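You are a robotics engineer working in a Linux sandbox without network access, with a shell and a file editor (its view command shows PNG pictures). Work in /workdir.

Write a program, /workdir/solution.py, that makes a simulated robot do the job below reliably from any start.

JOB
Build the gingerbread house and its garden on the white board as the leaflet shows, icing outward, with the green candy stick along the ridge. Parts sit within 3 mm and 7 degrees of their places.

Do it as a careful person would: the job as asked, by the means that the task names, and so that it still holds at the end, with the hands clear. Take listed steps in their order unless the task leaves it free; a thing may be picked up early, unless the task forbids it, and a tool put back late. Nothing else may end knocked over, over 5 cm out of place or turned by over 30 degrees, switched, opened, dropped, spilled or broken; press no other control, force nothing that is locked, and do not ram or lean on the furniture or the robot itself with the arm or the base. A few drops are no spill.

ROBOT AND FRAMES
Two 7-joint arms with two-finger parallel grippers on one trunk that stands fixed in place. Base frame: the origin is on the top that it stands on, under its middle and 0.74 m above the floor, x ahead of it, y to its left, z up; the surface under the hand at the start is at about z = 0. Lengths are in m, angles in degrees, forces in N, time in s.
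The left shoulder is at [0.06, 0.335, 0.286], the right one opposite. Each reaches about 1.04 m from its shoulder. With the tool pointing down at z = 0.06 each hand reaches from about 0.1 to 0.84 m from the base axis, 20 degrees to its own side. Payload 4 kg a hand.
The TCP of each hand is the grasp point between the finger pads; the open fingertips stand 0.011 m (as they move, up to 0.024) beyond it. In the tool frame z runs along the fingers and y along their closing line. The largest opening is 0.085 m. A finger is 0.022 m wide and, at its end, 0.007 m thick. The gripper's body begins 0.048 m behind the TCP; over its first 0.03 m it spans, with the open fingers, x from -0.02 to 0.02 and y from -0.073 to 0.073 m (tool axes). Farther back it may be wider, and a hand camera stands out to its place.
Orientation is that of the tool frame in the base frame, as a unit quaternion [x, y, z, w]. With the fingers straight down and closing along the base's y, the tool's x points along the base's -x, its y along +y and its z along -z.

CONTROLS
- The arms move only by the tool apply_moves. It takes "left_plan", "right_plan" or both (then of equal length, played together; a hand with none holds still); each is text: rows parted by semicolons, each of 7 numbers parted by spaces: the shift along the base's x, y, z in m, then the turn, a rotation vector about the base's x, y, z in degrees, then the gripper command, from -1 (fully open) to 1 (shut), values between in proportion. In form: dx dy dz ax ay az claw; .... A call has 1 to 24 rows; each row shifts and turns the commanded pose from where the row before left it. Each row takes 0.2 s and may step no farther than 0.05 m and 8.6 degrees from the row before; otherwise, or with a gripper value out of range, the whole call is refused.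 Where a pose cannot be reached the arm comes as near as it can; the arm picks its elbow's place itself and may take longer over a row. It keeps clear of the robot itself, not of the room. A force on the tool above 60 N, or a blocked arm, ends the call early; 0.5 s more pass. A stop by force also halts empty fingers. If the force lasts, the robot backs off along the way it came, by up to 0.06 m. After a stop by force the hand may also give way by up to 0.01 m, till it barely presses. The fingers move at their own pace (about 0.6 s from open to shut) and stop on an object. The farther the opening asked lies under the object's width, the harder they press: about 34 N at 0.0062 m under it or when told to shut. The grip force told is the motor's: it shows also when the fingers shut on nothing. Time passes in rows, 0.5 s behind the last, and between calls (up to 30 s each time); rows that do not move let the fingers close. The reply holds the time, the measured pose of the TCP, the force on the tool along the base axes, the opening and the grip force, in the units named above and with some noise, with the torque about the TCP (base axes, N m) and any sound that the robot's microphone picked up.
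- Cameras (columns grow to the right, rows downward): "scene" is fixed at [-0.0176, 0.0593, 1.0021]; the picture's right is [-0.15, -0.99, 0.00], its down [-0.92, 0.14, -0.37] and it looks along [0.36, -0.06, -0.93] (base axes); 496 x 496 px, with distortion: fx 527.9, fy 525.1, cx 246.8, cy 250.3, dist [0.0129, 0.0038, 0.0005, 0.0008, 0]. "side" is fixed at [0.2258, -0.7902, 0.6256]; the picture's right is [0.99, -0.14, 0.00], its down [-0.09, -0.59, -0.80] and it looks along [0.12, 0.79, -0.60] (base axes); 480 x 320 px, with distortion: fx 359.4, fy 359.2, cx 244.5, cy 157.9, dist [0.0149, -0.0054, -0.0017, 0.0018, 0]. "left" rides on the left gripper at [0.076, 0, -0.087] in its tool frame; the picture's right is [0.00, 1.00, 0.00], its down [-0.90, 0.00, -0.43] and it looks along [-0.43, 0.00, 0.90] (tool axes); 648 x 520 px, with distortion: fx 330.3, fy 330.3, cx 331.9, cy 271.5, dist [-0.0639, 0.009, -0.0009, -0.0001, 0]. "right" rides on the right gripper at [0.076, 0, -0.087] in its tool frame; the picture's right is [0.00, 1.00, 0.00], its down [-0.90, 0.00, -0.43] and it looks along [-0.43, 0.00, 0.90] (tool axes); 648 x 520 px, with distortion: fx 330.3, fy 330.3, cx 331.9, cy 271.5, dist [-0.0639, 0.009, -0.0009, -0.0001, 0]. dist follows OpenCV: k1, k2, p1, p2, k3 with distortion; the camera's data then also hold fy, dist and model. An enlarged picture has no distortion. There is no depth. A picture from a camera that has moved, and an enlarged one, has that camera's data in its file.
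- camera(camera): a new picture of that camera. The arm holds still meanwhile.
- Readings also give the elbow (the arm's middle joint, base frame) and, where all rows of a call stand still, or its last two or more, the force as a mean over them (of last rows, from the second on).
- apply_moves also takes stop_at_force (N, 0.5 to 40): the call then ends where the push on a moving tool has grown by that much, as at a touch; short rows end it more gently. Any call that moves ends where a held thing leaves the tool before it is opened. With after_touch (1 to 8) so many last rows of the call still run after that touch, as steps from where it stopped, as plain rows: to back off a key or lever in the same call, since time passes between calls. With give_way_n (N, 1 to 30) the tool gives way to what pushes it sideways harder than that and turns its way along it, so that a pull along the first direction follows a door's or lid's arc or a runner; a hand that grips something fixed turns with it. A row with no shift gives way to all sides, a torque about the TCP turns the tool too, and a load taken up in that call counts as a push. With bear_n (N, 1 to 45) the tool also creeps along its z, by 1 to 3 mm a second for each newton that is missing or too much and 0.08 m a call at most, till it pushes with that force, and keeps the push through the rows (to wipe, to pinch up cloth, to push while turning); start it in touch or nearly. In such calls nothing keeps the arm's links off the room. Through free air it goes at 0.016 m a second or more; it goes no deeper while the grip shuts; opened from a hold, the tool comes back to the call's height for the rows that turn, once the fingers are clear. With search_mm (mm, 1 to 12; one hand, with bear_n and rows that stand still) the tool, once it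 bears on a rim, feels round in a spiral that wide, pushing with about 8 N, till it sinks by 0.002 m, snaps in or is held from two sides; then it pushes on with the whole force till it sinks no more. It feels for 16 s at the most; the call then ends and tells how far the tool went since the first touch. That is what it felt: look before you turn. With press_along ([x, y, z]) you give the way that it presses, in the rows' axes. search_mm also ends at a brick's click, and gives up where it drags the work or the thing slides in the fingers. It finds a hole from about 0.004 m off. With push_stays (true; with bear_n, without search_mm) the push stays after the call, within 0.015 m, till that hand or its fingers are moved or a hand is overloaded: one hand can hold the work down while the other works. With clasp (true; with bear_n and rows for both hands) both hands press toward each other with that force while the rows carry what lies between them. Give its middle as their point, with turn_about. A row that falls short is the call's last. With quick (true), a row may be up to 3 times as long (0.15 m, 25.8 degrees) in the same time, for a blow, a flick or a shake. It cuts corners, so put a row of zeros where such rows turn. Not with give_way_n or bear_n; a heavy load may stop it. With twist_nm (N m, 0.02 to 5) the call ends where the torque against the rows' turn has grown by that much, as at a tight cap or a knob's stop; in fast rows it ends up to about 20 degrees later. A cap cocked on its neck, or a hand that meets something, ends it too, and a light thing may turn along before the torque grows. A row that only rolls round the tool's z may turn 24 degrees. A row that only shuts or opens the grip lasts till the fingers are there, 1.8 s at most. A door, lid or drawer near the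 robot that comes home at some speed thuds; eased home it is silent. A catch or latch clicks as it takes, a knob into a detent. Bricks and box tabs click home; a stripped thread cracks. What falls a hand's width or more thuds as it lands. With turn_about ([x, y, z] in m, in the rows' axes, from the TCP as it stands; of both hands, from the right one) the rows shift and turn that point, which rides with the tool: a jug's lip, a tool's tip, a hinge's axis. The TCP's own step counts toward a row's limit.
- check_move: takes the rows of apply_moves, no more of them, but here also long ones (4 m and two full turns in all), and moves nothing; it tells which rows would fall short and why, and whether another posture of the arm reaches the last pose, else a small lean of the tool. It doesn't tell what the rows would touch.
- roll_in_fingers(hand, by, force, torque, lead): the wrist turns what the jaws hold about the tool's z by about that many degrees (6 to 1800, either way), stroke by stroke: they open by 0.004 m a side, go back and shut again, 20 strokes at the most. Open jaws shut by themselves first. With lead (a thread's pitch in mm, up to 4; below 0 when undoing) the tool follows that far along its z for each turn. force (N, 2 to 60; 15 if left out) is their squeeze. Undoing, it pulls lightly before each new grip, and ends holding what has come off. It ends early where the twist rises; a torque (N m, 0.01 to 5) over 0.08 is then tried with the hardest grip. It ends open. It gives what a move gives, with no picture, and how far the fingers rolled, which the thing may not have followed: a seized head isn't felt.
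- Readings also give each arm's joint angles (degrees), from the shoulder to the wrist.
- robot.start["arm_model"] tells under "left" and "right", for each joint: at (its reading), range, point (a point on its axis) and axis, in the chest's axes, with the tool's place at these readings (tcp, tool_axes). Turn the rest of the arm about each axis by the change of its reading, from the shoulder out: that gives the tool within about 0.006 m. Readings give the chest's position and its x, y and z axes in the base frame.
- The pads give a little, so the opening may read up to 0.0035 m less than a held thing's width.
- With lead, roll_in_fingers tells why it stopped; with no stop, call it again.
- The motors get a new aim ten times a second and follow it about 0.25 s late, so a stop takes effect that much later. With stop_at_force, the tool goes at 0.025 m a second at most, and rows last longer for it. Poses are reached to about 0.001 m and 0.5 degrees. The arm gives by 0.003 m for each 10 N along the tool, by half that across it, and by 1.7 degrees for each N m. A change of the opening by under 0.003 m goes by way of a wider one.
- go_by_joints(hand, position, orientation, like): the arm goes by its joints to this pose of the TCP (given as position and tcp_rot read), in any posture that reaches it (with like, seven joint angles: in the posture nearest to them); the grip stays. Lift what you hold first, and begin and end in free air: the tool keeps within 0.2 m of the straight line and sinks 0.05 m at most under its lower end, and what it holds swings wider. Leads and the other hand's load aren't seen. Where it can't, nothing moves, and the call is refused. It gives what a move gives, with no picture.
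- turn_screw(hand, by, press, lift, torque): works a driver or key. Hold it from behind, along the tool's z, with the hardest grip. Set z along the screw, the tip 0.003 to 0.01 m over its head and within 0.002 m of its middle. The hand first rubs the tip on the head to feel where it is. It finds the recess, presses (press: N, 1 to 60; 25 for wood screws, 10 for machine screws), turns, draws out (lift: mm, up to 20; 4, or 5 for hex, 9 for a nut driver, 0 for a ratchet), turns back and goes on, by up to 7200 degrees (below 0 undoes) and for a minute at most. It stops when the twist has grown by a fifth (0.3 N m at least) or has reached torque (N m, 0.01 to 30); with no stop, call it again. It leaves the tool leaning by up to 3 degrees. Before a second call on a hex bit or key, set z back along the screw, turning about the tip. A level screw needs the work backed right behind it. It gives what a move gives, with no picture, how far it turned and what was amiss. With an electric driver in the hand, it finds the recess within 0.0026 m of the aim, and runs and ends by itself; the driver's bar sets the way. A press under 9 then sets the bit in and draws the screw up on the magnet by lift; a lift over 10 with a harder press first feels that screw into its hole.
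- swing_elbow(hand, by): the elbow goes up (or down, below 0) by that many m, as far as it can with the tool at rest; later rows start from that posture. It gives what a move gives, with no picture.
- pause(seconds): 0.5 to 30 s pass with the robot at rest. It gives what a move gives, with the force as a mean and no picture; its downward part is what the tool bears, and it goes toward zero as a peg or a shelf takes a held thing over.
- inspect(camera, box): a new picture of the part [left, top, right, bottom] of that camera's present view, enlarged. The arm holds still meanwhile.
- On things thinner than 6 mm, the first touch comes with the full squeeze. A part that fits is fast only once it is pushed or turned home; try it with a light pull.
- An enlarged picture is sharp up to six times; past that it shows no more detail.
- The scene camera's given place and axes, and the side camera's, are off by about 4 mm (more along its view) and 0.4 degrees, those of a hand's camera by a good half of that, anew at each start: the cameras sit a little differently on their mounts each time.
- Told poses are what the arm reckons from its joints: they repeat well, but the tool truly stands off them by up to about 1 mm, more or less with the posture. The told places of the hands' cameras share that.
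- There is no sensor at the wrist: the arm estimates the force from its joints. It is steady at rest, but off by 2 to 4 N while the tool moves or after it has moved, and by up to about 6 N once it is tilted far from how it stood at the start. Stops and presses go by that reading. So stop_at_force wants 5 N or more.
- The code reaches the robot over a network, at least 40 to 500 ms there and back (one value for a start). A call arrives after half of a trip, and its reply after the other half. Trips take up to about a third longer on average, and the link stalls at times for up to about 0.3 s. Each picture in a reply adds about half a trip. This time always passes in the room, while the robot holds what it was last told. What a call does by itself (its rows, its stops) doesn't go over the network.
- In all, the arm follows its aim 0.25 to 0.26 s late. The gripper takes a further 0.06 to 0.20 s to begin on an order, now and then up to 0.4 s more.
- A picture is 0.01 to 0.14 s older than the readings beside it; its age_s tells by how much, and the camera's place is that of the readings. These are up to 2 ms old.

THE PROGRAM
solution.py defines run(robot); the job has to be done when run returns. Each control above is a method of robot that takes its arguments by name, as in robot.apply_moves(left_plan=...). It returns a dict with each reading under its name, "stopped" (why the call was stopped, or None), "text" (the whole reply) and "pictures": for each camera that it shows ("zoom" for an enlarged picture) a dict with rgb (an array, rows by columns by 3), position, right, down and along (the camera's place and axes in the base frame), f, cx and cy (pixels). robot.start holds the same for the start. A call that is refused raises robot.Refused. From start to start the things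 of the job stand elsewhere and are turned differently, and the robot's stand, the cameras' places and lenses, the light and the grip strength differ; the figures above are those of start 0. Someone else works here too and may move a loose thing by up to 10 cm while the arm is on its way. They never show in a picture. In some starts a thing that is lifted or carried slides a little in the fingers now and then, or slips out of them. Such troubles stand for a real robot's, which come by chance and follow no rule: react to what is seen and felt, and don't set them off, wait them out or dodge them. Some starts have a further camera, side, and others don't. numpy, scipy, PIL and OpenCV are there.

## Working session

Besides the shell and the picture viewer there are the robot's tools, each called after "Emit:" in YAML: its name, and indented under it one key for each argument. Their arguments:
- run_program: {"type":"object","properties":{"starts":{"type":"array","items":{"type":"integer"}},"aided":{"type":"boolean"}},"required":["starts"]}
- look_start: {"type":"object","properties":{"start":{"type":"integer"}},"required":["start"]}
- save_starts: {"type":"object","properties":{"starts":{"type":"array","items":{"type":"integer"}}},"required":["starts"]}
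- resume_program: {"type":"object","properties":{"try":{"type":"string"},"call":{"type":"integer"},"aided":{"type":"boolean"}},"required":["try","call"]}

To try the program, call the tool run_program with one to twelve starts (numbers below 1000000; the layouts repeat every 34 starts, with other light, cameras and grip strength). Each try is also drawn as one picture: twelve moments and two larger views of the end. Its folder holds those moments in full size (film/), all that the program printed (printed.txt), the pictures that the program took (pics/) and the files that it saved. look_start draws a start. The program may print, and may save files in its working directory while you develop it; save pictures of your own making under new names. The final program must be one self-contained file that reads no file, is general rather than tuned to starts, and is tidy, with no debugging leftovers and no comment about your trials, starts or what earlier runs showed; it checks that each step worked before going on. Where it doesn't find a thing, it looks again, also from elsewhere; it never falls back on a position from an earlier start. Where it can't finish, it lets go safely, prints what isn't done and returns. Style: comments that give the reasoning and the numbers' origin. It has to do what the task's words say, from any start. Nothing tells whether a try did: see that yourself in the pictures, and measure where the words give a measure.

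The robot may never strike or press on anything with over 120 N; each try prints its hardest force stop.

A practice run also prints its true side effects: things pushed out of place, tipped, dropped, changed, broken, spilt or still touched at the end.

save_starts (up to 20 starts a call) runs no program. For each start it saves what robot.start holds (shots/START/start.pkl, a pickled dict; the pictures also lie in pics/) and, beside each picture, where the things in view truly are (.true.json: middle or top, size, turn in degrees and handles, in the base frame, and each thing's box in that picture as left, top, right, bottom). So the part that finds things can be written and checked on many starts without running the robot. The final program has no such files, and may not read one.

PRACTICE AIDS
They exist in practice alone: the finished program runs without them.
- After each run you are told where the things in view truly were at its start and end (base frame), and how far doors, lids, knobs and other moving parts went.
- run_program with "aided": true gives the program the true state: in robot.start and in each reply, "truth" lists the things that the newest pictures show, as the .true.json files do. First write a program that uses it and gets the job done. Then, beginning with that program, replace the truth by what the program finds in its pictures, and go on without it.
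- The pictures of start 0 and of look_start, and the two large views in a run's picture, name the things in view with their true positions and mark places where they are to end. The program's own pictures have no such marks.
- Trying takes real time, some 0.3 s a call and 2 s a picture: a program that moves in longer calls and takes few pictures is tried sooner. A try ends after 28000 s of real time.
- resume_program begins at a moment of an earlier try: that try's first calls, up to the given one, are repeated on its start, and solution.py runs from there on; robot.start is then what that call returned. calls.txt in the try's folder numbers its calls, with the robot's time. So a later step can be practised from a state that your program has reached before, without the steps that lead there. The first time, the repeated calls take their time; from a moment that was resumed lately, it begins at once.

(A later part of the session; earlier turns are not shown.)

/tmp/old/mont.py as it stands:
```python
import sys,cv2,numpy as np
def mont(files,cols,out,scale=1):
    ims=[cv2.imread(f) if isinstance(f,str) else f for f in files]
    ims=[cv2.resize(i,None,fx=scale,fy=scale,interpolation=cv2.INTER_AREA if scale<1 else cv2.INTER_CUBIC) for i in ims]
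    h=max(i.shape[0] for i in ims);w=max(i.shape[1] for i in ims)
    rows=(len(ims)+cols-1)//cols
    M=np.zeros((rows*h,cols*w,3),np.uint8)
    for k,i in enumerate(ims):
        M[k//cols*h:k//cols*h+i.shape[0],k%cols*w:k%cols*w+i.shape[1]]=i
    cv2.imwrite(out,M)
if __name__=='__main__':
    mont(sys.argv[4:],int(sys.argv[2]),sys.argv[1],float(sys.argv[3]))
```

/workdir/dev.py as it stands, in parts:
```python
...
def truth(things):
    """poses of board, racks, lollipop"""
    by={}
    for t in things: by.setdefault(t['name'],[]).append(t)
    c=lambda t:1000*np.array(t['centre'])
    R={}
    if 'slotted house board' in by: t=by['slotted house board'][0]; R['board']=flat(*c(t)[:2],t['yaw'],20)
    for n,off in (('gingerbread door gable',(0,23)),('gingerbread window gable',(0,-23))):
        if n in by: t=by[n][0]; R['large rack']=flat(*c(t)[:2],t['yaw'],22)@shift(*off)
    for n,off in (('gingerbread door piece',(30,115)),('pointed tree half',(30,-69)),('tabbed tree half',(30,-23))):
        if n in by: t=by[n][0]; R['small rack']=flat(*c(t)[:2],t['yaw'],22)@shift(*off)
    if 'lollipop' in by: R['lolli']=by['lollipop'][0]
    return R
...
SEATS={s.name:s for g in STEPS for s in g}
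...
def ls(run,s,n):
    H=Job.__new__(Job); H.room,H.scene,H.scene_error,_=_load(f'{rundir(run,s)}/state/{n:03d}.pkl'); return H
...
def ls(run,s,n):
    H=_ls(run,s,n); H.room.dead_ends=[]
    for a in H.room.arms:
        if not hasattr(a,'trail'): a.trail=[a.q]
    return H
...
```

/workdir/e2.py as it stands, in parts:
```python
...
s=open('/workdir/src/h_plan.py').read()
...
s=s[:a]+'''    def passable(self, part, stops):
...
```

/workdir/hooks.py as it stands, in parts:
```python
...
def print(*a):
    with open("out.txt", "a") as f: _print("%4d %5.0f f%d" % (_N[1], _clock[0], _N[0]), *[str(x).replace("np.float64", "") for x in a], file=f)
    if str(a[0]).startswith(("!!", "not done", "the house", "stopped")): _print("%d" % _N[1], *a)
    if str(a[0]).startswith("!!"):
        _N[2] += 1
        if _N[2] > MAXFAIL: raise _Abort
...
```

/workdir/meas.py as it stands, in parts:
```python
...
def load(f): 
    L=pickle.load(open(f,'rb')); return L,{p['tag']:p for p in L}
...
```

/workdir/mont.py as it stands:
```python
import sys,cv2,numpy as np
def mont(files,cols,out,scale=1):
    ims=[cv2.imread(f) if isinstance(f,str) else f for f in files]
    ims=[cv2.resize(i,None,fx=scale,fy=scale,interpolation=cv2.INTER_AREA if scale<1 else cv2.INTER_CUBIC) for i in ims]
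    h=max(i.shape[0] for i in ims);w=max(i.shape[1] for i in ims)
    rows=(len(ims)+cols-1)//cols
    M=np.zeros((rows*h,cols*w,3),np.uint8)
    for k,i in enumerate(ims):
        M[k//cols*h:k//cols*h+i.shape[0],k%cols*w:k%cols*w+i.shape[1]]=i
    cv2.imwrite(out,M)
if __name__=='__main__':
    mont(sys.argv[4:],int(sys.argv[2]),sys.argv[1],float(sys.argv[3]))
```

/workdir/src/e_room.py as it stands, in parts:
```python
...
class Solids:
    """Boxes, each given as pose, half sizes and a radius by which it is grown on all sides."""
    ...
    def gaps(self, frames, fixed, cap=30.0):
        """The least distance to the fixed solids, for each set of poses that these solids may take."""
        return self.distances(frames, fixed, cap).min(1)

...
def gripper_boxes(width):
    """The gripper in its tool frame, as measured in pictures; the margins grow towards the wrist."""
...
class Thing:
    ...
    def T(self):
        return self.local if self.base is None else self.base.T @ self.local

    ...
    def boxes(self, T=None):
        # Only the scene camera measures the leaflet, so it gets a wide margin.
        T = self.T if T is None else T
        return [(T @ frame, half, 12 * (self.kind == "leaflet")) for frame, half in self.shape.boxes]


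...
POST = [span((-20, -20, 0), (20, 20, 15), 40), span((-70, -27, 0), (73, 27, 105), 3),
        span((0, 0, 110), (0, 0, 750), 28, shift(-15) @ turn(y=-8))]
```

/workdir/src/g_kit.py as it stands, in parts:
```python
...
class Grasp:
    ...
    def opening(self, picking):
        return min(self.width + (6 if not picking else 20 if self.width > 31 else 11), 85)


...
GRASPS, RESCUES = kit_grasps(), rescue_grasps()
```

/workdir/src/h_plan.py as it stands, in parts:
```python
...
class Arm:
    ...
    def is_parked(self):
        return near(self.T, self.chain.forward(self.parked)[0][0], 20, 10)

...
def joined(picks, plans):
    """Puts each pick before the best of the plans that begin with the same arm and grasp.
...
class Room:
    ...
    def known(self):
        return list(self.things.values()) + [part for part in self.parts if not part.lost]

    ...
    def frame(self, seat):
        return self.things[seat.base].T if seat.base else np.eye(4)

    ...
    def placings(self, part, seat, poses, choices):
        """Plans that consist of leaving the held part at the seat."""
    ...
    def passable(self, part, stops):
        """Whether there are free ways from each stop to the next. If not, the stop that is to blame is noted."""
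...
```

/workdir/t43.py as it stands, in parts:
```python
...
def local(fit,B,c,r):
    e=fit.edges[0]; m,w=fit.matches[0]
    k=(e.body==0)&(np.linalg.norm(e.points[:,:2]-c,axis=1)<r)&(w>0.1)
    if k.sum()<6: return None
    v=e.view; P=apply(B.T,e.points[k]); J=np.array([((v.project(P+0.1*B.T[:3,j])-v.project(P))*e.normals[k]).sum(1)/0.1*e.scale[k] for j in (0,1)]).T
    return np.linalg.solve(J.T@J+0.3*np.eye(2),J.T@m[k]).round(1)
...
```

View /workdir/runs/040_start398/film.png

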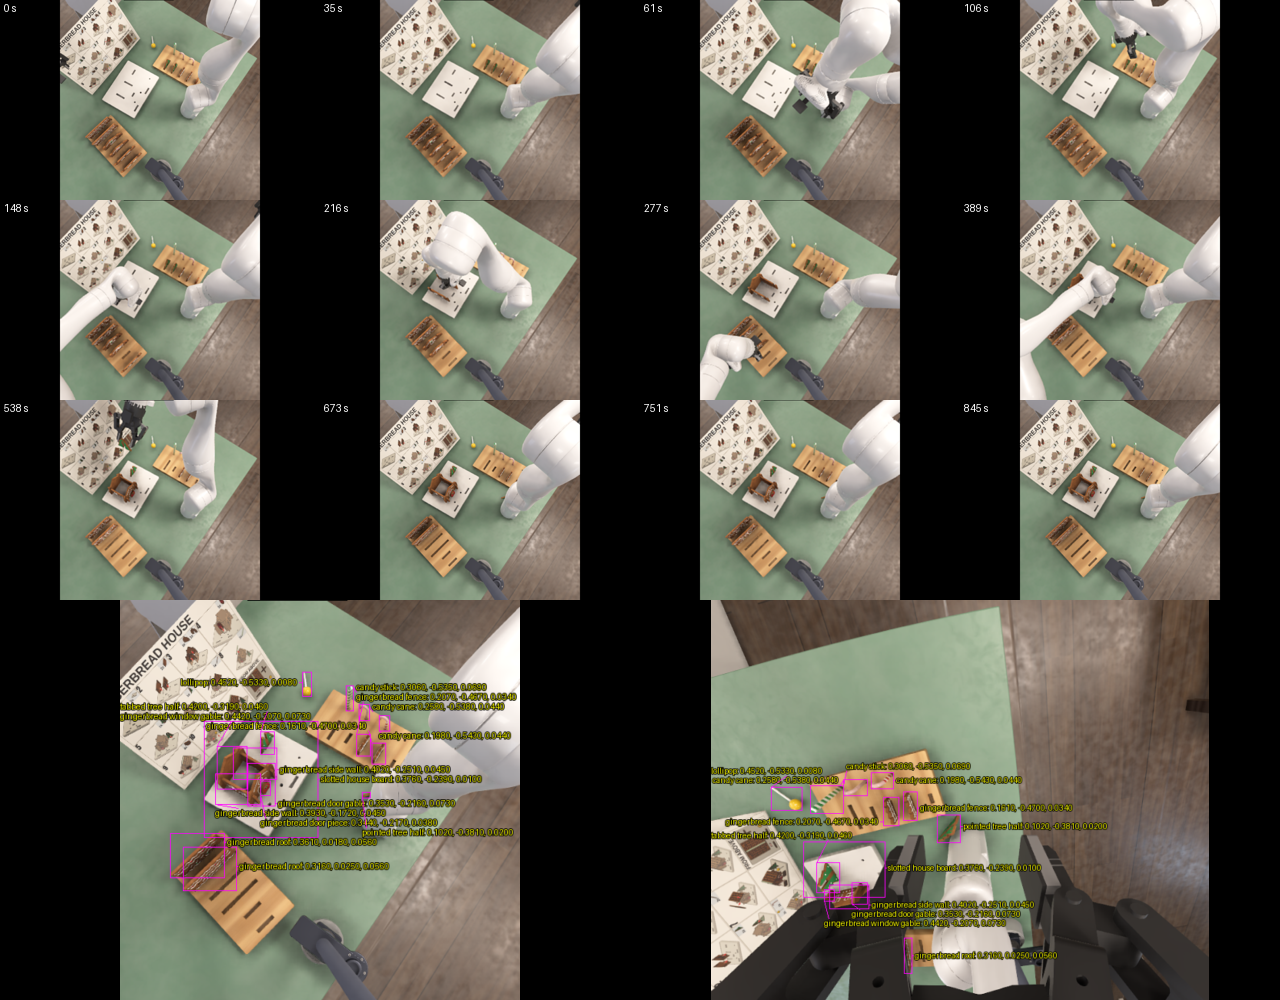

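```bash
cd /workdir && export OMP_NUM_THREADS=1 && ls runs/040_start398/state | tr '\n' ' '; cat > t100.py <<'E'
from dev import *
H=ls(40,398,248); room=H.room; seat=SEATS['pointed tree half']
part=[p for p in room.parts if p.kind==seat.kind][0]
print(part.T[:3,3], [ (a.name,a.q.round(), a.is_parked()) for a in room.arms])
ch=GRASPS[part.kind]
picks=room.picks(part,part.T,ch,part.seat)
pl=room.placings(part,seat,seat.poses,ch)
for i,g in enumerate(ch):
    a=[(s.arm.name[0],round(s.cost,1)) for s in picks if s.grasp is g]
    b=[(s[0].arm.name[0],round(c,1)) for c,s in pl if s[0].grasp is g]
    print(i,g.width,round(g.cost,1),g.T[:3,2].round(2),a,b)
for c,st in joined(picks,pl)[:8]: print(round(c,1),ch.index(st[0].grasp),st[0].arm.name, room.passable(part,st))
E
python t100.py
```

```text
049.pkl 077.pkl 107.pkl 131.pkl 152.pkl 209.pkl 248.pkl 333.pkl 338.pkl [ 297.24 -460.94   11.75] [('left', array([-75.,  -5.,  22.,  85.,   2., 100.,  -3.]), True), ('right', array([-28.,  28.,  26., 130., -60.,  66., -20.]), False)]
0 6.6 0.0 [ 0.  0. -1.] [('r', np.float64(1.0)), ('r', np.float64(0.9)), ('r', np.float64(1.6))] []
1 6.6 0.0 [ 0.  0. -1.] [('r', np.float64(1.0)), ('r', np.float64(1.5)), ('r', np.float64(0.9))] []
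2 6.6 0.5 [-0.26  0.   -0.97] [('r', np.float64(0.0)), ('r', np.float64(0.2)), ('r', np.float64(0.6))] []
3 6.6 0.5 [-0.26  0.   -0.97] [('r', np.float64(0.0)), ('r', np.float64(0.2)), ('r', np.float64(0.2))] []
4 6.6 0.5 [ 0.26  0.   -0.97] [] []
5 6.6 0.5 [ 0.26  0.   -0.97] [] []
6 6.6 1.0 [-0.5   0.   -0.87] [('r', np.float64(0.2)), ('r', np.float64(0.2)), ('r', np.float64(0.6))] []
7 6.6 1.0 [-0.5   0.   -0.87] [('r', np.float64(0.0)), ('r', np.float64(0.2)), ('r', np.float64(0.2))] []
8 6.6 1.0 [ 0.5   0.   -0.87] [('l', np.float64(0.1)), ('l', np.float64(0.2)), ('l', np.float64(0.6))] []
9 6.6 1.0 [ 0.5   0.   -0.87] [('l', np.float64(0.0)), ('l', np.float64(0.2)), ('l', np.float64(0.2))] []
10 49.4 2.5 [ 0.    0.71 -0.71] [] [('r', np.float64(0.0)), ('r', np.float64(0.2)), ('r', np.float64(0.2))]
11 49.4 2.5 [ 0.    0.71 -0.71] [] [('r', np.float64(0.1)), ('r', np.float64(0.2)), ('r', np.float64(0.6))]
12 49.4 3.7 [ 0.    0.71 -0.71] [] [('r', np.float64(0.0)), ('r', np.float64(0.2)), ('r', np.float64(0.2))]
13 49.4 3.7 [ 0.    0.71 -0.71] [] [('r', np.float64(0.1)), ('r', np.float64(0.2)), ('r', np.float64(0.6))]
14 49.4 2.5 [ 0.   -0.71 -0.71] [('r', np.float64(1.2)), ('r', np.float64(1.6)), ('r', np.float64(1.8))] [('r', np.float64(0.1)), ('r', np.float64(0.2)), ('r', np.float64(0.6))]
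15 49.4 2.5 [ 0.   -0.71 -0.71] [('r', np.float64(1.1)), ('r', np.float64(1.2)), ('r', np.float64(1.2))] [('r', np.float64(0.0)), ('r', np.float64(0.2)), ('r', np.float64(0.2))]
16 49.4 3.7 [ 0.   -0.71 -0.71] [('r', np.float64(0.8)), ('r', np.float64(1.2)), ('r', np.float64(1.4))] [('r', np.float64(0.1)), ('r', np.float64(0.2)), ('r', np.float64(0.6))]
17 49.4 3.7 [ 0.   -0.71 -0.71] [('r', np.float64(0.6)), ('r', np.float64(0.8)), ('r', np.float64(0.8))] [('r', np.float64(0.0)), ('r', np.float64(0.2)), ('r', np.float64(0.2))]
18 49.4 2.5 [ 0.    0.87 -0.5 ] [] []
19 49.4 2.5 [ 0.    0.87 -0.5 ] [] [('r', np.float64(0.2)), ('r', np.float64(0.6)), ('r', np.float64(0.8))]
20 49.4 3.7 [ 0.    0.87 -0.5 ] [] []
21 49.4 3.7 [ 0.    0.87 -0.5 ] [] [('r', np.float64(0.2)), ('r', np.float64(0.6)), ('r', np.float64(0.8))]
22 49.4 2.5 [ 0.   -0.87 -0.5 ] [] [('r', np.float64(0.2)), ('r', np.float64(0.6)), ('r', np.float64(0.8))]
23 49.4 2.5 [ 0.   -0.87 -0.5 ] [] []
24 49.4 3.7 [ 0.   -0.87 -0.5 ] [] [('r', np.float64(0.2)), ('r', np.float64(0.6)), ('r', np.float64(0.8))]
25 49.4 3.7 [ 0.   -0.87 -0.5 ] [] []
26 49.4 2.5 [0. 1. 0.] [] []
27 49.4 2.5 [0. 1. 0.] [] []
28 49.4 3.7 [0. 1. 0.] [] []
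29 49.4 3.7 [0. 1. 0.] [] []
30 49.4 2.5 [ 0. -1. -0.] [] []
31 49.4 2.5 [ 0. -1. -0.] [] []
32 49.4 3.7 [ 0. -1. -0.] [] []
33 49.4 3.7 [ 0. -1. -0.] [] []
4.0 15 right True
4.1 15 right True
4.4 15 right True
4.7 14 right True
4.8 17 right True
4.8 17 right True
5.0 14 right True
5.1 17 right True
```

```bash
cd /workdir && export OMP_NUM_THREADS=1 && cat >> t100.py <<'E'
print()
tab=[p for p in room.parts if p.kind=='tabbed tree'][0]
print(tab.local.round(1), tab.scale, tab.done, tab.lost)
names=['table']+['robot']*(len(POST)+4)
things=[t for t in room.known() if t is not part]
for i in (0,2,6):
  g=ch[i]
  for T in seat.poses:
    tool=room.frame(seat)@T@g.T
    for w in (g.width,g.opening(False)):
        s=Solids(gripper_boxes(w))
        print(i,w,[(t.kind,round(float(s.gaps(tool@s.T,Solids(t.boxes()),7.0)[0]),1)) for t in things if s.gaps(tool@s.T,Solids(t.boxes()),7.0)[0]<6.9])
print(room.things['leaflet'].T.round(1))
E
python t100.py | tail -24; grep "found\|scene\|over " runs/040_start398/out.txt | cut -c1-200; python - <<'E'
import json,glob
for f in glob.glob('/workdir/shots/24/pics/*scene*.true.json'):
    d=json.load(open(f)); 
    for t in (d if isinstance(d,list) else d.get('things',d)): 
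        if 'leaf' in str(t) or 'card' in str(t): print(t)
E
```

```text
4.8 17 right True
5.0 14 right True
5.1 17 right True

[[ 1.  0. -0. 85.]
 [-0.  1. -0. 35.]
 [ 0. -0.  1. -0.]
 [ 0.  0.  0.  1.]] [1. 1. 1.] True False
0 6.6 [('leaflet', -20.1), ('tabbed tree', 2.0)]
0 12.6 [('leaflet', -20.1), ('tabbed tree', 2.0)]
0 6.6 [('leaflet', -45.0), ('tabbed tree', 2.0)]
0 12.6 [('leaflet', -45.0), ('tabbed tree', 2.0)]
2 6.6 [('leaflet', -41.1), ('tabbed tree', 2.5)]
2 12.6 [('leaflet', -41.1), ('tabbed tree', 2.5)]
2 6.6 [('leaflet', -28.4), ('tabbed tree', 2.5)]
2 12.6 [('leaflet', -28.4), ('tabbed tree', 2.5)]
6 6.6 [('leaflet', -60.5), ('tabbed tree', 3.1)]
6 12.6 [('leaflet', -60.5), ('tabbed tree', 3.1)]
6 6.6 [('leaflet', -9.0), ('tabbed tree', 3.1)]
6 12.6 [('leaflet', -9.0), ('tabbed tree', 3.1)]
[[  -0.9   -0.5    0.   731.8]
 [   0.5   -0.9    0.  -208.2]
 [   0.     0.     1.    -0.2]
 [   0.     0.     0.     1. ]]
   7    17 f0 found board 0.64 [ 781. -411.] 91
   7    17 f0 found large rack 1.22 [249.  23.] 82
   7    17 f0 found small rack 1.27 [ 235. -507.] -85
   7    17 f0 found leaflet 0.68 [ 569. -328.] -90
  11    32 f5 found board 1.24 [ 380. -241.] -83
  11    32 f10 found leaflet 0.73 [ 714. -194.] 151
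  14    37 f15 found leaflet 0.73 [ 714. -194.] 151
  19    48 f20 found leaflet 0.73 [ 714. -194.] 151
  23    56 f25 found leaflet 0.73 [ 714. -194.] 151
  26    61 f30 found leaflet 0.73 [ 714. -194.] 151
  45   106 f40 scene [-5.8  6.9 -1.5 -0.2  0.1  0.3] [(1.0), (1.0), (0.98), (0.12)] [  1.8   0.5   2.2  -1.7   2.4   0.7 -22.4   3.9]
 341   650 f198 over board 0.9 0.89 [3. 0.]
 341   650 f198 over large rack 0.85 0.86 [4. 0.]
 341   650 f198 over small rack 0.97 0.97 [3. 0.]
 341   650 f198 over leaflet 0.14 0.24 [69. 31.]
```

```bash
cd /workdir && export OMP_NUM_THREADS=1 && for d in runs/03[6-9]_* runs/040_*; do echo "$(basename $d) $(grep 'found leaflet' $d/out.txt | awk '{printf "%s ", $6}') | $(grep 'found leaflet' $d/out.txt | tail -1 | cut -d'[' -f2) | $(grep ' scene ' $d/out.txt | sed 's/.*\] \[(/(/' | cut -c1-90)"; done; grep -n -i "leaflet" src/*.py | cut -c1-220; ls runs/040_start398/pics | head -20
```

```text
036_start102 1.33  | 540. -92.] -85 | (1.0), (1.0), (1.0), (0.92)] [ 3.8  0.4 -2.3  0.5 -3.8 -3.4  7.6 -8.8]
036_start104 1.36  | 537.  76.] -96 | (1.0), (1.0), (1.0), (1.0)] [ 5.2 -0.7 -1.7 -0.  -6.9 -3.3 -3.4 -3.1]
036_start110 1.46  | 563. -38.] -90 | (1.0), (1.0), (1.0), (1.0)] [ 0.4 -0.5  1.4 -2.6  0.5  0.6 -1.4 -1.6]
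037_start104 1.36  | 537.  76.] -96 | (1.0), (1.0), (1.0), (1.0)] [ 4.7 -0.1 -1.1  0.5 -5.9 -3.9 -2.  -3.2]
037_start107 1.42  | 526. -25.] -97 | (1.0), (0.97), (1.0), (1.0)] [ 2.  -1.3  2.8 -0.2  1.7 -0.2  0.6  0.6]
037_start110 1.46  | 563. -38.] -90 | (1.0), (1.0), (1.0), (1.0)] [ 0.5 -0.5  2.4 -2.5  0.3  2.  -0.9 -1. ]
037_start113 1.42  | 487. -20.] -87 | (1.0), (1.0), (1.0), (1.0)] [-0.5  1.6 -1.  -0.2 -1.7 -2.2 -1.3 -6.6]
037_start116 1.4  | 561. -56.] -92 | (1.0), (0.7), (1.0), (1.0)] [-3.7  1.   1.1  1.7 -4.3 -1.7  1.7 -6.5]
037_start119 1.35  | 525. -66.] -87 | (1.0), (1.0), (0.97), (1.0)] [-0.1  0.3  2.7 -0.7 -0.5  0.5 -7.8 -0.2]
037_start122 0.9 0.9 0.9 0.9 0.9 0.9  | 620.  41.] -90 | (1.0), (1.0), (1.0), (0.4)] [ 0.2  0.6  1.5 -0.6  0.7 -0.7 -2.9  3.7]
037_start123 1.4  |  550. -123.] -85 | (1.0), (1.0), (1.0), (0.69)] [  2.1  -2.6  -1.8   0.8  -4.3  -0.3 -20.   -6.2]
037_start128 1.42  | 519. 102.] -94 | (1.0), (1.0), (1.0), (1.0)] [ 0.9 -1.   0.1 -0.7  0.1 -0.6 -0.7 12. ]
037_start130 1.39  |  503. -119.] -98 | (1.0), (1.0), (0.98), (1.0)] [-3.5 -1.2 -0.9 -1.  -3.9 -1.4  3.  -7.3]
037_start132 0.89 0.89 0.89 0.89 0.89 0.89  |  542. -163.] -82 | (1.0), (0.89), (1.0), (0.68)] [-2.4  2.3 -4.5  5.3 -2.  -4.4 -2.1  3.6]
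037_start135 1.31  | 487. -65.] -90 | (1.0), (1.0), (0.97), (0.99)] [ 0.2 -0.9  0.9 -0.8 -1.5 -1.4 -4.8 -4.5]
038_start107 1.42  | 526. -25.] -97 | (1.0), (0.98), (1.0), (1.0)] [ 1.8  0.2  2.2 -0.4  1.4  0.5  0.3  0.1]
038_start113 1.42  | 487. -20.] -87 | (1.0), (1.0), (1.0), (1.0)] [-0.1  1.4 -1.2 -0.4 -1.6 -2.2 -1.3 -6.7]
038_start122 0.9 1.04  | 572.  51.] -90 | (1.0), (1.0), (1.0), (1.0)] [ 0.1  2.1  3.3 -1.1  0.6 -1.3  3.7 -2.6]
038_start130 1.39  |  503. -119.] -98 | (1.0), (1.0), (0.98), (1.0)] [-3.5 -1.2 -1.5 -0.1 -3.9 -1.4  3.1 -7.3]
038_start306 1.3  |  539. -102.] -85 | (1.0), (1.0), (1.0), (0.96)] [ 0.3  0.8 -0.9 -1.2  0.1 -1.7 -1.  -6.2]
038_start310 1.35  |  550. -193.] -87 | (1.0), (1.0), (1.0), (1.0)] [-1.7  0.   0.4 -1.8 -1.4 -0.5  6.3 -9.7]
038_start313 1.32  | 526. 164.] -3 | (1.0), (1.0), (1.0), (1.0)] [ 4.2  0.7  2.4 -1.4  3.1 -1.3  7.7  4.7]
038_start315 1.27  | 548.  84.] -86 | (1.0), (1.0), (1.0), (1.0)] [-0.7 -0.1  3.9 -0.9 -2.2  0.6 -0.8  1.1]
038_start319 1.29  |  538. -234.] -90 | (1.0), (1.0), (0.96), (1.0)] [ 0.5 -1.4  0.8  0.7 -2.6  0.1 -0.6  0.9]
038_start325 1.44  | 526. -11.] -88 | (1.0), (1.0), (1.0), (1.0)] [ 2.9 -1.2  3.1 -1.6  2.8 -0.5 -0.  -0. ]
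038_start330 1.46  |  514. -300.] -90 | (0.28), (1.0), (0.79), (1.0)] [-2.1  0.2 -1.9  0.6 -2.5 -0.4 -2.9  5.6]
038_start333 1.37  | 515. -45.] -100 | (1.0), (1.0), (0.61), (0.87)] [-2.2  1.6 -2.3 -0.4 -3.2  0.7  3.6 -2.7]
039_start107 1.42  | 526. -25.] -97 | (1.0), (0.98), (1.0), (1.0)] [ 2.  -1.2  2.4 -0.2  1.7 -0.5  0.6  0.6]
039_start113 1.42  | 487. -20.] -87 | (1.0), (1.0), (1.0), (1.0)] [-0.4  1.4 -0.9  0.  -1.5 -2.3 -1.2 -6.6]
039_start330 1.46  |  514. -300.] -90 | (0.27), (1.0), (0.79), (1.0)] [ 2.3 -0.3  3.3  1.   2.5 -0.4  1.4  6. ]
039_start341 1.4  |  525. -155.] -87 | (1.0), (1.0), (0.77), (0.66)] [  3.8  -1.9  -0.7  -0.6  -3.7  -2.9 -22.7  -7.6]
039_start343 1.13  | 535.   2.] -87 | (1.0), (1.0), (1.0), (0.67)] [ 1.   3.6  0.6  3.  -4.   0.1 -0.5 -3. ]
039_start346 1.46  | 532.  54.] -90 | (1.0), (0.85), (1.0), (1.0)] [ -0.1   1.    3.7  -2.2  -0.3  -0.1   6.3 -14.3]
039_start350 1.4  | 548.  87.] -91 | (1.0), (1.0), (1.0), (1.0)] [-0.5 -0.7 -2.2  0.1 -1.3 -1.9  1.1 -9.1]
039_start352 1.41  | 508.  35.] -89 | (1.0), (1.0), (1.0), (1.0)] [ 1.5  3.1 -0.6  1.3 -3.5  1.2  0.6 -5.1]
039_start355 0.86 0.86 0.86 0.86 0.86 0.86  | 558.   9.] -91 | (1.0), (1.0), (1.0), (0.63)] [-1.9  1.6 -1.9  2.  -4.   0.  -1.6  1.4]
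039_start356 1.07  |  -61. -137.] 91 | (1.0), (1.0), (1.0), (1.0)] [  0.6   1.8  -6.2   2.8  -0.5  -0.8 -11.3   4.3]
039_start358 1.46  | 518. -70.] -89 | (1.0), (1.0), (1.0), (1.0)] [-0.3 -1.7  1.2 -0.9  1.4  1.2 -5.2 -4.2]
039_start362 1.4  |  471. -100.] -91 | (1.0), (0.97), (1.0), (1.0)] [ 0.8  2.   3.7  1.2  1.4 -1.1 -5.4 -6. ]
040_start377 1.4  | 533.   3.] -87 | (1.0), (0.96), (0.99), (1.0)] [-0.4 -0.3  2.4 -0.5 -0.6 -1.   0.  -1.7]
040_start380 1.42  | 516.  57.] -90 | (1.0), (1.0), (1.0), (0.68)] [  0.9  -1.4   3.   -1.8  -1.5  -1.1 -13.2   1.6]
040_start386 1.42  | 505.  40.] -89 | (1.0), (1.0), (1.0), (1.0)] [-1.5  0.4  0.8 -0.8 -0.3 -3.1  6.  -5.6]
040_start389 1.38  | 557. -32.] -92 | (1.0), (1.0), (1.0), (1.0)] [ 2.3 -0.5  3.  -1.6  1.5  0.2 11.6 -3.5]
040_start390 1.05  |  -54. -144.] 91 | (1.0), (1.0), (1.0), (0.46)] [-1.4  1.8  0.2  2.5 -1.8 -2.5  8.7 -8.1]
040_start392 0.56 1.21  | 517. -66.] -90 | (1.0), (1.0), (0.98), (1.0)] [ 4.5  8.  -4.3  1.4 -9.4 -3.9 -5.7 -2.6]
040_start396 1.04  | 463. -94.] -91 | (1.0), (0.74), (0.93), (1.0)] [ 2.2  2.   2.8  3.8  1.7 -1.4 -2.5 -3.3]
040_start397 1.31  | 501. 135.] -99 | (1.0), (1.0), (1.0), (0.87)] [ 3.2  1.3 -0.9  0.  -4.4 -2.7  1.2  2.6]
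040_start398 0.68 0.73 0.73 0.73 0.73 0.73  |  714. -194.] 151 | (1.0), (1.0), (0.98), (0.12)] [  1.8   0.5   2.2  -1.7   2.4   0.7 -22.4   3.9]
040_start399 1.42  | 508.  -1.] -94 | (1.0), (1.0), (0.93), (0.68)] [ -1.    3.3  -2.3  -0.3  -3.8  -1.1 -14.  -11.7]
040_start403 1.42  | 563.  -2.] -90 | (1.0), (1.0), (1.0), (1.0)] [-0.5  3.7 -0.6 -0.5 -4.3 -2.4  6.7 -9.5]
040_start405 1.46  | 531.  79.] -94 | (1.0), (1.0), (1.0), (1.0)] [-1.2  0.9  1.4  0.9  0.2 -2.3  5.5  2.7]
src/b_shapes.py:158:REST_HEIGHT = {"board": 20, "large rack": 22, "small rack": 22, "leaflet": 0}
src/b_shapes.py:177:# The leaflet is A3 and leans back by 30 degrees on a stand; its origin is the middle of its lower edge.
src/b_shapes.py:178:SHAPES["leaflet"] = (Shape().block((-210, 0, 0), (210, 4, 297), "paper", turn(x=-30))
src/e_room.py:113:        # Only the scene camera measures the leaflet, so it gets a wide margin.
src/e_room.py:115:        return [(T @ frame, half, 12 * (self.kind == "leaflet")) for frame, half in self.shape.boxes]
src/f_search.py:99:    if thing.kind == "leaflet":
src/g_kit.py:44:# The leaflet's steps in their order, in the board's frame; the front of the house looks along -y.
src/h_plan.py:132:        # Until the things on the table are found, they could be anywhere; the leaflet is the highest.
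src/h_plan.py:144:        return [thing for thing in self.things.values() if thing.kind != "leaflet"]
src/j_survey.py:79:        leaflet, found = thing.kind == "leaflet", [(0.0, thing.T)]
src/j_survey.py:84:            seen = (unit(search.view.T[:3, 3] - places * (1, 1, 0)) * normals).sum(1) > (0.45 if leaflet else -1)
src/j_survey.py:89:        for score, place in search.best(probes_for(thing, self.room.on(thing)), 30 if leaflet else 20, 5, allowed):
src/j_survey.py:92:            found.append((score + 0.5 * support if leaflet else (score + 2 * support) / 2.3, thing.T))
src/j_survey.py:112:        for kind in ("board", "large rack", "small rack", "leaflet"):
src/j_survey.py:166:        loose = [standing(base, 1) for base in [board] + racks] + [standing(room.things["leaflet"], 15)]
src/j_survey.py:179:        """Clears the scene camera's view, and finds again whatever of the board, racks and leaflet was moved."""
src/j_survey.py:187:            if support > staying - 0.03 and not near(old, thing.T, *((25, 8) if thing.kind == "leaflet" else (9, 3))):
src/j_survey.py:192:            if thing.kind != "leaflet":
src/k_job.py:429:        """Takes the leaflet's steps in their order; a step that fails ends the job, since later ones rest on it."""
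000_left.json
000_left.png
000_right.json
000_right.png
000_scene.json
000_scene.png
000_side.json
000_side.png
009_scene.json
009_scene.png
015_left.json
015_left.png
019_left.json
019_left.png
025_right.json
025_right.png
031_right.json
031_right.png
035_right.json
035_right.png
```

```bash
cd /workdir && cat src/f_search.py src/e_room.py; cat dev.py
```

```text
# ---------------------------------------------------------------- finding things without knowing where they are

class Search:
    """Sorts a picture's pixels by colour, and tries poses of a thing against that."""

    def __init__(self, view, hiding):
        """hiding: spheres (centre, radius) that stand for the robot; nothing is known of what they cover."""
        self.view = view
        logs = np.log(cv2.GaussianBlur(view.rgb, (0, 0), 0.7) + 8)
        # Warm or cool light shifts red against blue, but leaves the table greener than their mean.
        cloth = (logs @ (-0.5, 1, -0.5) > 0.08) & (logs[..., 0] - logs[..., 1] < 0.1)
        # Colours count relative to the table, which takes exposure and colour cast out.
        logs -= np.median(logs[cloth], 0) if cloth.sum() > 500 else np.log(vec(*COLOURS["table"][0]) + 8)
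        red, yellow, light = logs[..., 0] - logs[..., 1], logs[..., 1] - logs[..., 2], logs.mean(2)
        classes = {"table": (red < 0.08) & (np.abs(yellow) < 0.12) & (view.rgb.max(2) <= 250),
                   "white": ((red > 0.07) | (view.rgb.max(2) > 250)) & (red < 0.3) & (yellow < 0.03) & (light > 0.2),
                   "brown": (red > 0.27) & (yellow > 0.06) & (yellow < 0.6),
                   "ginger": (red > 0.46) & (yellow > 0.06) & (yellow < 0.6),
                   "yellow": (red < 0.5) & (red > 0.12) & (yellow > 0.6)}
        # Print, icing and slots leave gaps in a thing's colour; close those of up to 20 mm.
        gap = cv2.getStructuringElement(cv2.MORPH_ELLIPSE, (int(10 * view.f / view.T[2, 3]) * 2 + 1,) * 2)
        for name in ("white", "brown", "ginger"):
            closed = cv2.morphologyEx(classes[name].astype(np.uint8), cv2.MORPH_CLOSE, gap) > 0
            classes[name] = closed & ~classes["table"]
        classes["white or brown"] = classes["white"] | classes["brown"]
        known = np.ones(light.shape, np.uint8)
        known[[0, -1]] = known[:, [0, -1]] = 0
        for centre, radius in hiding:
            seen = apply(inv(view.T), centre)
            if seen[2] > radius:
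                cv2.circle(known, view.pixels(seen).astype(int), int(view.f * radius / seen[2]), 0, -1)
        self.maps = {name: (2 * mask.astype(np.float32) - 1) * known for name, mask in classes.items()}
        self.hues, self.known = np.dstack([red, yellow]), known

    def cover(self, things):
        """These things are found, so no other can be where they show."""
        shown = render(self.view, [(t.shape, inv(self.view.T) @ t.T) for t in things])[1] >= 0
        for values in self.maps.values():
            values[shown] = -1

    def at(self, name, points):
        """1 where the points have this colour, -1 where they have another, 0 where they aren't seen."""
        pixels = np.clip(np.round(self.view.project(points)), 0, self.view.size - 1).astype(int)
        return self.maps[name][pixels[..., 1], pixels[..., 0]]

    def scores(self, probes, places):
        """How well each place (x, y, yaw) fits the probes: sets of points with a colour and a weight."""
        c, s = np.cos(np.radians(places[:, 2:])), np.sin(np.radians(places[:, 2:]))
        total = 0
        for (x, y, z), name, weight in ((points.T, name, weight) for points, name, weight in probes):
            points = np.stack([places[:, :1] + c * x - s * y, places[:, 1:2] + s * x + c * y, z + 0 * c], -1)
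            # Points outside the thing can only count against it; else a half hidden thing slides into view.
            total = total + weight * self.at(name, points).clip(-(weight > 0), 1).mean(1)
        return total

    def best(self, probes, pitch, count, allowed=None):
        """The best few places on the table, each well apart from the better ones or turned from them."""
        points, name, _ = probes[0]
        spots = grid(np.arange(-200, 1100, pitch), np.arange(-900, 900, pitch), [0])
        spots = spots[self.at(name, spots + (0, 0, points[:, 2].mean())) >= 0]
        places = (spots[:, None] + grid([0], [0], np.arange(0, 360, 10))).reshape(-1, 3)
        places = places if allowed is None else places[allowed(places)]
        if not len(places):
            return []
        scores = np.concatenate([self.scores(probes, p) for p in np.array_split(places, len(places) // 3000 + 1)])
        found = []
        while len(found) < count and len(places):
            place = places[scores.argmax()]
            far = ((np.linalg.norm(places[:, :2] - place[:2], axis=1) > 3 * pitch)
                   | (np.cos(np.radians(places[:, 2] - place[2])) < 0.7))
            places, scores = places[far], scores[far]
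            for size in (0.4, 0.15):
                tries = place + size * grid(*[range(-2, 3)] * 3) * (pitch, pitch, 10)
                values = self.scores(probes, tries)
                place = tries[values >= values.max() - 0.01].mean(0)
            found.append((values.max(), place))
        return found

    def blobs(self, name):
        """Middles and areas (pixels) of the patches of a colour, the largest first."""
        _, _, stats, middles = cv2.connectedComponentsWithStats((self.maps[name] > 0).astype(np.uint8))
        return sorted(zip(middles[1:], stats[1:, cv2.CC_STAT_AREA]), key=lambda blob: -blob[1])


def grid(*values):
    return np.array(list(itertools.product(*values)), float)


def rectangle_probes(half_x, half_y, T, table_z):
    """Points all over a rectangle, and points just outside it at table_z."""
    inner = grid(np.linspace(5 - half_x, half_x - 5, 7), np.linspace(5 - half_y, half_y - 5, 7), [0])
    ring = grid(np.linspace(-1, 1, 9), np.linspace(-1, 1, 9), [0])
    ring = ring[np.abs(ring).max(1) == 1] * (half_x + 12, half_y + 12, 0) + (0, 0, table_z)
    return apply(T, inner), apply(T, ring)


def probes_for(thing, parts):
    """What a thing looks like to the search, with the parts that stand on it."""
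    if thing.kind == "leaflet":
        inner, ring = rectangle_probes(210, 148.5, turn(x=60) @ shift(y=148.5), 0)
        return [(inner, "white", 1.0), (ring, "white", -0.7)]
    top = shift(z=REST_HEIGHT[thing.kind])
    inner, ring = rectangle_probes(*thing.shape.corners.max(0)[:2], top, -10)
    colour = "brown" if thing.kind != "board" else "white or brown" if parts else "white"
    probes = [(inner, colour, 1.0), (ring, colour, -0.7)]
    plates = [apply(top @ p.local, p.shape.middle + 0.8 * (p.shape.corners[::7] - p.shape.middle))
              for p in parts if p.kind in ("wall", "door gable", "window gable", "roof", "door", "fence")]
    return probes + [(np.concatenate(plates), "ginger", 0.6)] if plates else probes


class Strays:
    """What a picture shows in place of the bare table, board or racks: the patches of another hue."""

    def __init__(self, search, bodies):
        self.view = view = search.view
        nearness, _, material = render(view, [(shape, inv(view.T) @ T) for shape, T in bodies])
        pixels = np.indices(material.shape)[::-1].transpose(1, 2, 0)
        # The sides of board and racks are shaded and tinted by the table; only their tops count.
        top = (nearness == 0) | (view.T[2, 3] + view.rays(pixels)[..., 2] / nearness.clip(1e-6) > 19)
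        known = search.known * view.on_table(pixels) * top
        disc = cv2.getStructuringElement(cv2.MORPH_ELLIPSE, (max(round(2 * view.f / view.T[2, 3]), 1) * 2 + 1,) * 2)
        seen, strange = np.zeros_like(known), np.zeros_like(known)
        for name in ("table", "board", "wood"):
            # The drawing is true to 2 mm. Most of each is as drawn, so the picture itself tells its hue.
            bare = cv2.erode(known * (material == MATERIALS.index(name)), disc) > 0
            if bare.any():
                seen[bare] = 1
                strange[bare] = np.linalg.norm(search.hues[bare] - np.median(search.hues[bare], 0), axis=1) > 0.16
        strange = cv2.morphologyEx(strange, cv2.MORPH_CLOSE, disc)
        self.outside = cv2.distanceTransform(1 - strange, cv2.DIST_L2, 3)
        self.most = np.where(seen, 10, 2.5)  # where the picture tells nothing, a point counts as a near miss
        patches = cv2.morphologyEx(strange, cv2.MORPH_OPEN, disc)
        self.rims = pixels[cv2.dilate(patches, np.ones((3, 3))) * seen > strange]
        self.patches = cv2.morphologyEx(patches, cv2.MORPH_CLOSE, disc, iterations=3)

    def places(self, shape):
        """Where patches lie that may be the shape, or a piece of it."""
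        _, _, stats, middles = cv2.connectedComponentsWithStats(self.patches)
        places = self.view.on_level(middles[1:], 15)
        areas = stats[1:, cv2.CC_STAT_AREA] * (apply(inv(self.view.T), places)[:, 2] / self.view.f) ** 2
        return places[(areas > 80) & (areas < 4 * shape.radius ** 2)]

    def misfits(self, points, centre, radius):
        """For sets of points on a shape's edges: how far (mm) they lie off the patches near centre, and those off them."""
        view = self.view
        scale = apply(inv(view.T), centre)[2] / view.f
        pixels = view.project(points).astype(np.float32)
        x, y = np.clip(pixels.round(), 0, view.size - 1).astype(int).transpose(2, 0, 1)
        misfits = np.minimum(scale * self.outside[y, x], self.most[y, x]).mean(1)
        rims = self.rims[scale * np.linalg.norm(self.rims - view.project(centre), axis=1) < radius].astype(np.float32)
        if not len(rims):
            return misfits + 5
        squares = ((pixels[:, :, None] - rims[::len(rims) // 30 + 1]) ** 2).sum(3).min(1)
        return misfits + (scale * np.sqrt(squares) - radius / 25).clip(0, 8).mean(1)


def silhouettes(strays, shape, centre):
    """Poses of a shape near centre that match the patches of all these pictures, with their misfits, the best first.

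    The poses begin at random; the better ones are varied less and less, each on its own so that they stay diverse.
    """
    random = np.random.default_rng(0)
    ends = np.cumsum(np.linalg.norm(shape.edges[:, 1] - shape.edges[:, 0], axis=1))
    edges = shape.edges[np.searchsorted(ends, np.linspace(0, ends[-1], 90, endpoint=False))]
    points = edges[:, 0] + random.random((90, 1)) * (edges[:, 1] - edges[:, 0]) - shape.middle
    poses = shift(*centre)[None]
    for keep, tries, spread in ((200, 2000, 8), (120, 8, 0.8), (80, 10, 0.6), (50, 14, 0.4), (30, 20, 0.3),
                                (20, 25, 0.2), (12, 35, 0.12), (12, 35, 0.08), (12, 35, 0.05)):
        poses = np.repeat(poses, tries, 0)
        noise = random.normal(size=(len(poses), 6)) * (np.arange(len(poses)) % tries > 0)[:, None]
        poses[:, :3, :3] = Rotation.from_rotvec(0.4 * spread * noise[:, 3:]).as_matrix() @ poses[:, :3, :3]
        poses[:, :3, 3] += 12 * min(spread, 1) * noise[:, :3]
        placed = points @ poses[:, :3, :3].transpose(0, 2, 1) + poses[:, None, :3, 3]
        lowest = placed[..., 2].min(1)  # it lies on the table, or on something at most 22 mm high
        misfits = (np.mean([s.misfits(placed, centre, shape.radius + 15) for s in strays], 0)
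                   + (np.abs(lowest - 11) - 12).clip(0) / 8)
        best = misfits.reshape(-1, tries).argmin(1) + np.arange(0, len(poses), tries) if spread < 1 else np.arange(tries)
        best = best[misfits[best].argsort()[:keep]]
        poses, misfits = poses[best], misfits[best]
    return misfits, poses @ shift(*-shape.middle)
# ---------------------------------------------------------------- the room, and keeping clear of it

class Solids:
    """Boxes, each given as pose, half sizes and a radius by which it is grown on all sides."""

    def __init__(self, boxes):
        self.T, self.half, self.radius = (np.array(column, float) for column in zip(*boxes))

    def gaps(self, frames, fixed, cap=30.0):
        """The least distance to the fixed solids, for each set of poses that these solids may take."""
        return self.distances(frames, fixed, cap).min(1)

    def distances(self, frames, fixed, cap=30.0):
        """The same for each one of the fixed solids."""
        frames = frames.reshape(-1, 4, 4)
        own = np.arange(len(frames)) % len(self.T)
        bounds = (np.linalg.norm(self.half, axis=1) + self.radius)[own] + cap
        # Only pairs count in which the ball around one box comes near the other box.
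        centres = inv(fixed.T)[:, :3].astype(np.float32) @ frames[:, :, 3].T.astype(np.float32)
        outside = np.maximum(np.abs(centres) - fixed.half[..., None].astype(np.float32), 0)
        j, i = np.nonzero(np.sqrt((outside * outside).sum(1)) < fixed.radius[:, None] + bounds)
        R, t = fixed.T[j, :3, :3].transpose(0, 2, 1) @ frames[i, :3, :3], centres[j, :, i]
        a, b = fixed.half[j], self.half[own[i]]

        # Two boxes are at least as far apart as their shadows on any axis. The best axis is a face's
        # normal, the cross of two edges, or the line between the nearest corners.
        near = t
        for _ in range(3):
            inner = np.clip(((np.clip(near, -a, a) - t)[:, None] @ R)[:, 0], -b, b)
            near = t + (R @ inner[..., None])[..., 0]
        mine, theirs = R.transpose(0, 2, 1), np.broadcast_to(np.eye(3), R.shape)
        crosses = np.cross(theirs[:, :, None], mine[:, None]).reshape(-1, 9, 3)
        axes = unit(np.concatenate([theirs, mine, crosses, (near - np.clip(near, -a, a))[:, None]], 1) + 1e-9)
        between = np.abs(axes @ t[..., None]) - np.abs(axes) @ a[..., None] - np.abs(axes @ R) @ b[..., None]
        least = np.full((len(frames) // len(self.T), len(fixed.T)), cap)
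        np.minimum.at(least, (i // len(self.T), j), between.max((1, 2)) - fixed.radius[j] - self.radius[own[i]])
        return least

    def crossed(self, starts, ends):
        """Whether each of these straight lines passes through one of the solids."""
        a, b = (np.einsum("nji,nmj->nmi", self.T[:, :3, :3], p - self.T[:, None, :3, 3]) for p in (starts, ends))
        half = (self.half + self.radius[:, None])[:, None]
        parts = (np.stack([-half, half]) - a) / (b - a + 1e-9)
        return (parts.min(0).max(2).clip(0) < parts.max(0).min(2).clip(None, 1)).any(0)


def span(low, high, radius=0.0, T=np.eye(4)):
    return T @ shift(*np.add(low, high) / 2), np.subtract(high, low) / 2, radius


HAND_CAMERA = shift(75.7, 0, -86.7) @ turn(z=90) @ turn(x=-25.5)  # its told place in the tool frame


def gripper_boxes(width):
    """The gripper in its tool frame, as measured in pictures; the margins grow towards the wrist."""
    inner, tip = width / 2, finger_tip(width)
    boxes = [span((-20, -38, -80), (20, 38, -47), 2),        # palm
             span((-20, -25, -125), (20, 25, -100), 22),     # body
             span((-60, -20, -122), (-30, 20, -78), 4),      # plug
             span((57, -22, -120), (99, 22, -75), 5),        # camera
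             span((-20, -25, -165), (60, 25, -140), 25),     # wrist flange
             span((0, 0, -310), (0, 0, -170), 56)]           # wrist
    for side in (np.eye(4), turn(z=180)):
        boxes += [span((-11, inner, tip - 37.5), (11, inner + 7, tip - 3), 0, side),
                  span((-8.5, inner, tip - 3), (8.5, inner + 7, tip), 0, side),
                  span((-7.5, inner + 6.5, tip - 45), (7.5, inner + 13, tip - 6.5), 0.3, side),
                  span((-7.5, inner + 6.5, tip - 56), (7.5, inner + 31, tip - 39), 1, side),
                  span((-7.5, 30, -90), (7.5, 66, np.interp(width, (0, 85), (-55, -78))), 2, side)]
        for frame, length, half in finger_links(width):
            boxes.append(span((-half, -6, -6), (half, 6, length + 6), 1, side @ frame))
    return boxes


def gripper_shape(width):
    """A gripper as the other hand's camera sees it; it only hides things."""
    shape = Shape()
    for T, half, radius in gripper_boxes(width):
        shape.block(-half - radius, half + radius, "dark", T)
    return shape.finish()


class Thing:
    """A shape whose pose is given on its base: a rack, the board, a hand, or none for the table."""

    def __init__(self, kind, local, base=None, seat=None):
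        self.kind, self.shape, self.local, self.base = kind, SHAPES[kind], local, base
        self.seat, self.done, self.lost = seat, False, False
        self.slid = False  # it has moved in the fingers, and has to be measured anew
        self.false_alarms = 0  # how often in a row that measurement found it unmoved
        self.misses = 0  # how often it has missed its seat
        self.astray = False  # it was lost once, and may lie awkwardly
        self.scale = np.ones(3)

    @property
    def T(self):
        return self.local if self.base is None else self.base.T @ self.local

    def put(self, T, base=None):
        self.local, self.base = T if base is None else inv(base.T) @ T, base

    def squash(self, axis, factor):
        """Gingerbread gives in a grip, and stays narrower after a hard one."""
        if factor < self.scale[axis] - 0.01:
            self.scale[axis] = factor
            self.shape = SHAPES[self.kind].scaled(self.scale)

    def lose(self):
        """Its pose now only tells where it was last."""
        self.put(self.T)
        self.seat, self.done, self.lost, self.astray, self.slid = None, False, True, True, False

    def boxes(self, T=None):
        # Only the scene camera measures the leaflet, so it gets a wide margin.
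        T = self.T if T is None else T
        return [(T @ frame, half, 12 * (self.kind == "leaflet")) for frame, half in self.shape.boxes]


TABLE = span((-2000, -2000, -100), (2000, 2000, 0))
# The camera post between the arms: its foot, its bracket, and its pole that leans back by 8 degrees.
POST = [span((-20, -20, 0), (20, 20, 15), 40), span((-70, -27, 0), (73, 27, 105), 3),
        span((0, 0, 110), (0, 0, 750), 28, shift(-15) @ turn(y=-8))]
import glob,pickle,time,json,sys
for _f in sorted(glob.glob('/workdir/src/*.py')): exec(compile(open(_f).read(),_f,'exec'))
np.set_printoptions(precision=2,suppress=True,linewidth=200)
def overlay(fit,k=0,scale=2,flip=False):
    e=fit.edges[k]; im=cv2.resize(e.view.rgb[:,:,::-1].astype(np.uint8),None,fx=scale,fy=scale,interpolation=cv2.INTER_CUBIC)
    m,w=fit.matches[k]
    for p,ww,d in zip(e.pixels,w,e.distinct):
        c=((0,255,0) if ww>0.12 else (0,0,255)) if d else ((255,255,0) if ww>0.12 else (255,0,255))
        cv2.circle(im,tuple(np.round(((p+.5)*scale-.5)*16).astype(int)),int(8*scale),c,-1,cv2.LINE_AA,4)
    return np.ascontiguousarray(im[::-1,::-1]) if flip else im
def tool(st,h): return pose(Rotation.from_quat(st[h+'_tcp_rot']).as_matrix(),1000*np.array(st[h+'_position']))
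from mont import mont
def start(s): return pickle.load(open(f'/workdir/shots/{s}/start.pkl','rb'))
def truth_list(s):
    out={}
    for f in glob.glob(f'/workdir/shots/{s}/pics/*.true.json'):
        for t in json.load(open(f))['things']: out[(t['name'],tuple(t['centre']))]=t
    return list(out.values())
def truth(things):
    """poses of board, racks, lollipop"""
    by={}
    for t in things: by.setdefault(t['name'],[]).append(t)
    c=lambda t:1000*np.array(t['centre'])
    R={}
    if 'slotted house board' in by: t=by['slotted house board'][0]; R['board']=flat(*c(t)[:2],t['yaw'],20)
    for n,off in (('gingerbread door gable',(0,23)),('gingerbread window gable',(0,-23))):
        if n in by: t=by[n][0]; R['large rack']=flat(*c(t)[:2],t['yaw'],22)@shift(*off)
    for n,off in (('gingerbread door piece',(30,115)),('pointed tree half',(30,-69)),('tabbed tree half',(30,-23))):
        if n in by: t=by[n][0]; R['small rack']=flat(*c(t)[:2],t['yaw'],22)@shift(*off)
    if 'lollipop' in by: R['lolli']=by['lollipop'][0]
    return R
def lolli_pose(t):
    c=1000*np.array(t['centre'])
    if t['tilt']<30 or t['tilt']>150: return shift(*c)@turn(x=180)@shift(z=-40)
    a=np.radians(t['yaw']-90); z=vec(np.cos(a)*.988,np.sin(a)*.988,.156)
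    return level(pose(np.c_[z,z,z],c-40*z))
def true_room(s):
    S=start(s); R=truth(truth_list(s)); room=Room(S); room.unknown=[]
    for k in ('board','large rack','small rack'): room.things[k]=Thing(k,R[k])
    room.things['leaflet']=Thing('leaflet',pickle.load(open('/workdir/leaflets.pkl','rb'))[s])
    for k,pl in RACK_PLACES.items(): room.parts+=[Thing(n,T,room.things[k],rack_seat(k,n,T)) for n,T in pl]
    if 'lolli' in R: room.parts.append(Thing('lollipop',lolli_pose(R['lolli'])))
    for a in room.arms: a.q=a.parked.copy(); a.T=a.chain.forward(a.q)[0][0]
    return room
def sub(p,*pairs):
    p='/workdir/src/'+p; s=open(p).read()
    for a,b in pairs:
        assert s.count(a)==1,(p,s.count(a),a); s=s.replace(a,b)
    open(p,'w').write(s)
import types as _types
_m=_types.ModuleType('sol'); sys.modules['sol']=_m
for _c in (Room,Arm,Thing,Shape,View,Chain,Seat,Stop,Grasp): setattr(_m,_c.__name__,_c)
def load_fit(run,n):
    room,views,loose,widths,k=pickle.load(open(glob.glob(f'/workdir/runs/{run:03d}_*/fits/{n:03d}.pkl')[0],'rb'))
    for v in views: v.rgb=v.rgb.astype(np.float32)
    H=Job.__new__(Job); H.room=room
    return H,views,loose,widths,k
def load_room(run,s,n):
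    room,views,loose,widths,k=pickle.load(open(f'/workdir/runs/{run:03d}_start{s}/fits/{n:03d}.pkl','rb'))
    for v in views: v.rgb=v.rgb.astype(np.float32)
    for t in list(room.things.values())+room.parts: t.shape=SHAPES[t.kind]
    H=Job.__new__(Job); H.room=room
    return H,views,loose,widths,k
SEATS={s.name:s for g in STEPS for s in g}

_named = {**{("shape", k): v for k, v in SHAPES.items()}, **{("seat", s.name): s for g in STEPS for s in g}}
def _load(path):
    p = pickle.Unpickler(open(path, "rb")); p.persistent_load = _named.get; return p.load()
View.__setstate__ = lambda v, d: v.__dict__.update(d, rgb=d["rgb"].astype(np.float32))
def rundir(run,s=None): return glob.glob(f'/workdir/runs/{run:03d}_start{"*" if s is None else s}')[0]
def lf(run,s,n):
    room,views,loose,widths,*rest=_load(f'{rundir(run,s)}/fits/{n:03d}.pkl')
    if not hasattr(room,'unknown'): room.unknown=[]
    if not hasattr(room,'backdrop'): room.backdrop=Room(start(s%34)).backdrop
    for t in list(room.things.values())+room.parts: t.shape=SHAPES[t.kind]
    H=Job.__new__(Job); H.room=room
    return H,views,loose,widths,rest
def ls(run,s,n):
    H=Job.__new__(Job); H.room,H.scene,H.scene_error,_=_load(f'{rundir(run,s)}/state/{n:03d}.pkl'); return H
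_ls=ls
def ls(run,s,n):
    H=_ls(run,s,n); H.room.dead_ends=[]
    for a in H.room.arms:
        if not hasattr(a,'trail'): a.trail=[a.q]
    return H
Thing.astray=False
```

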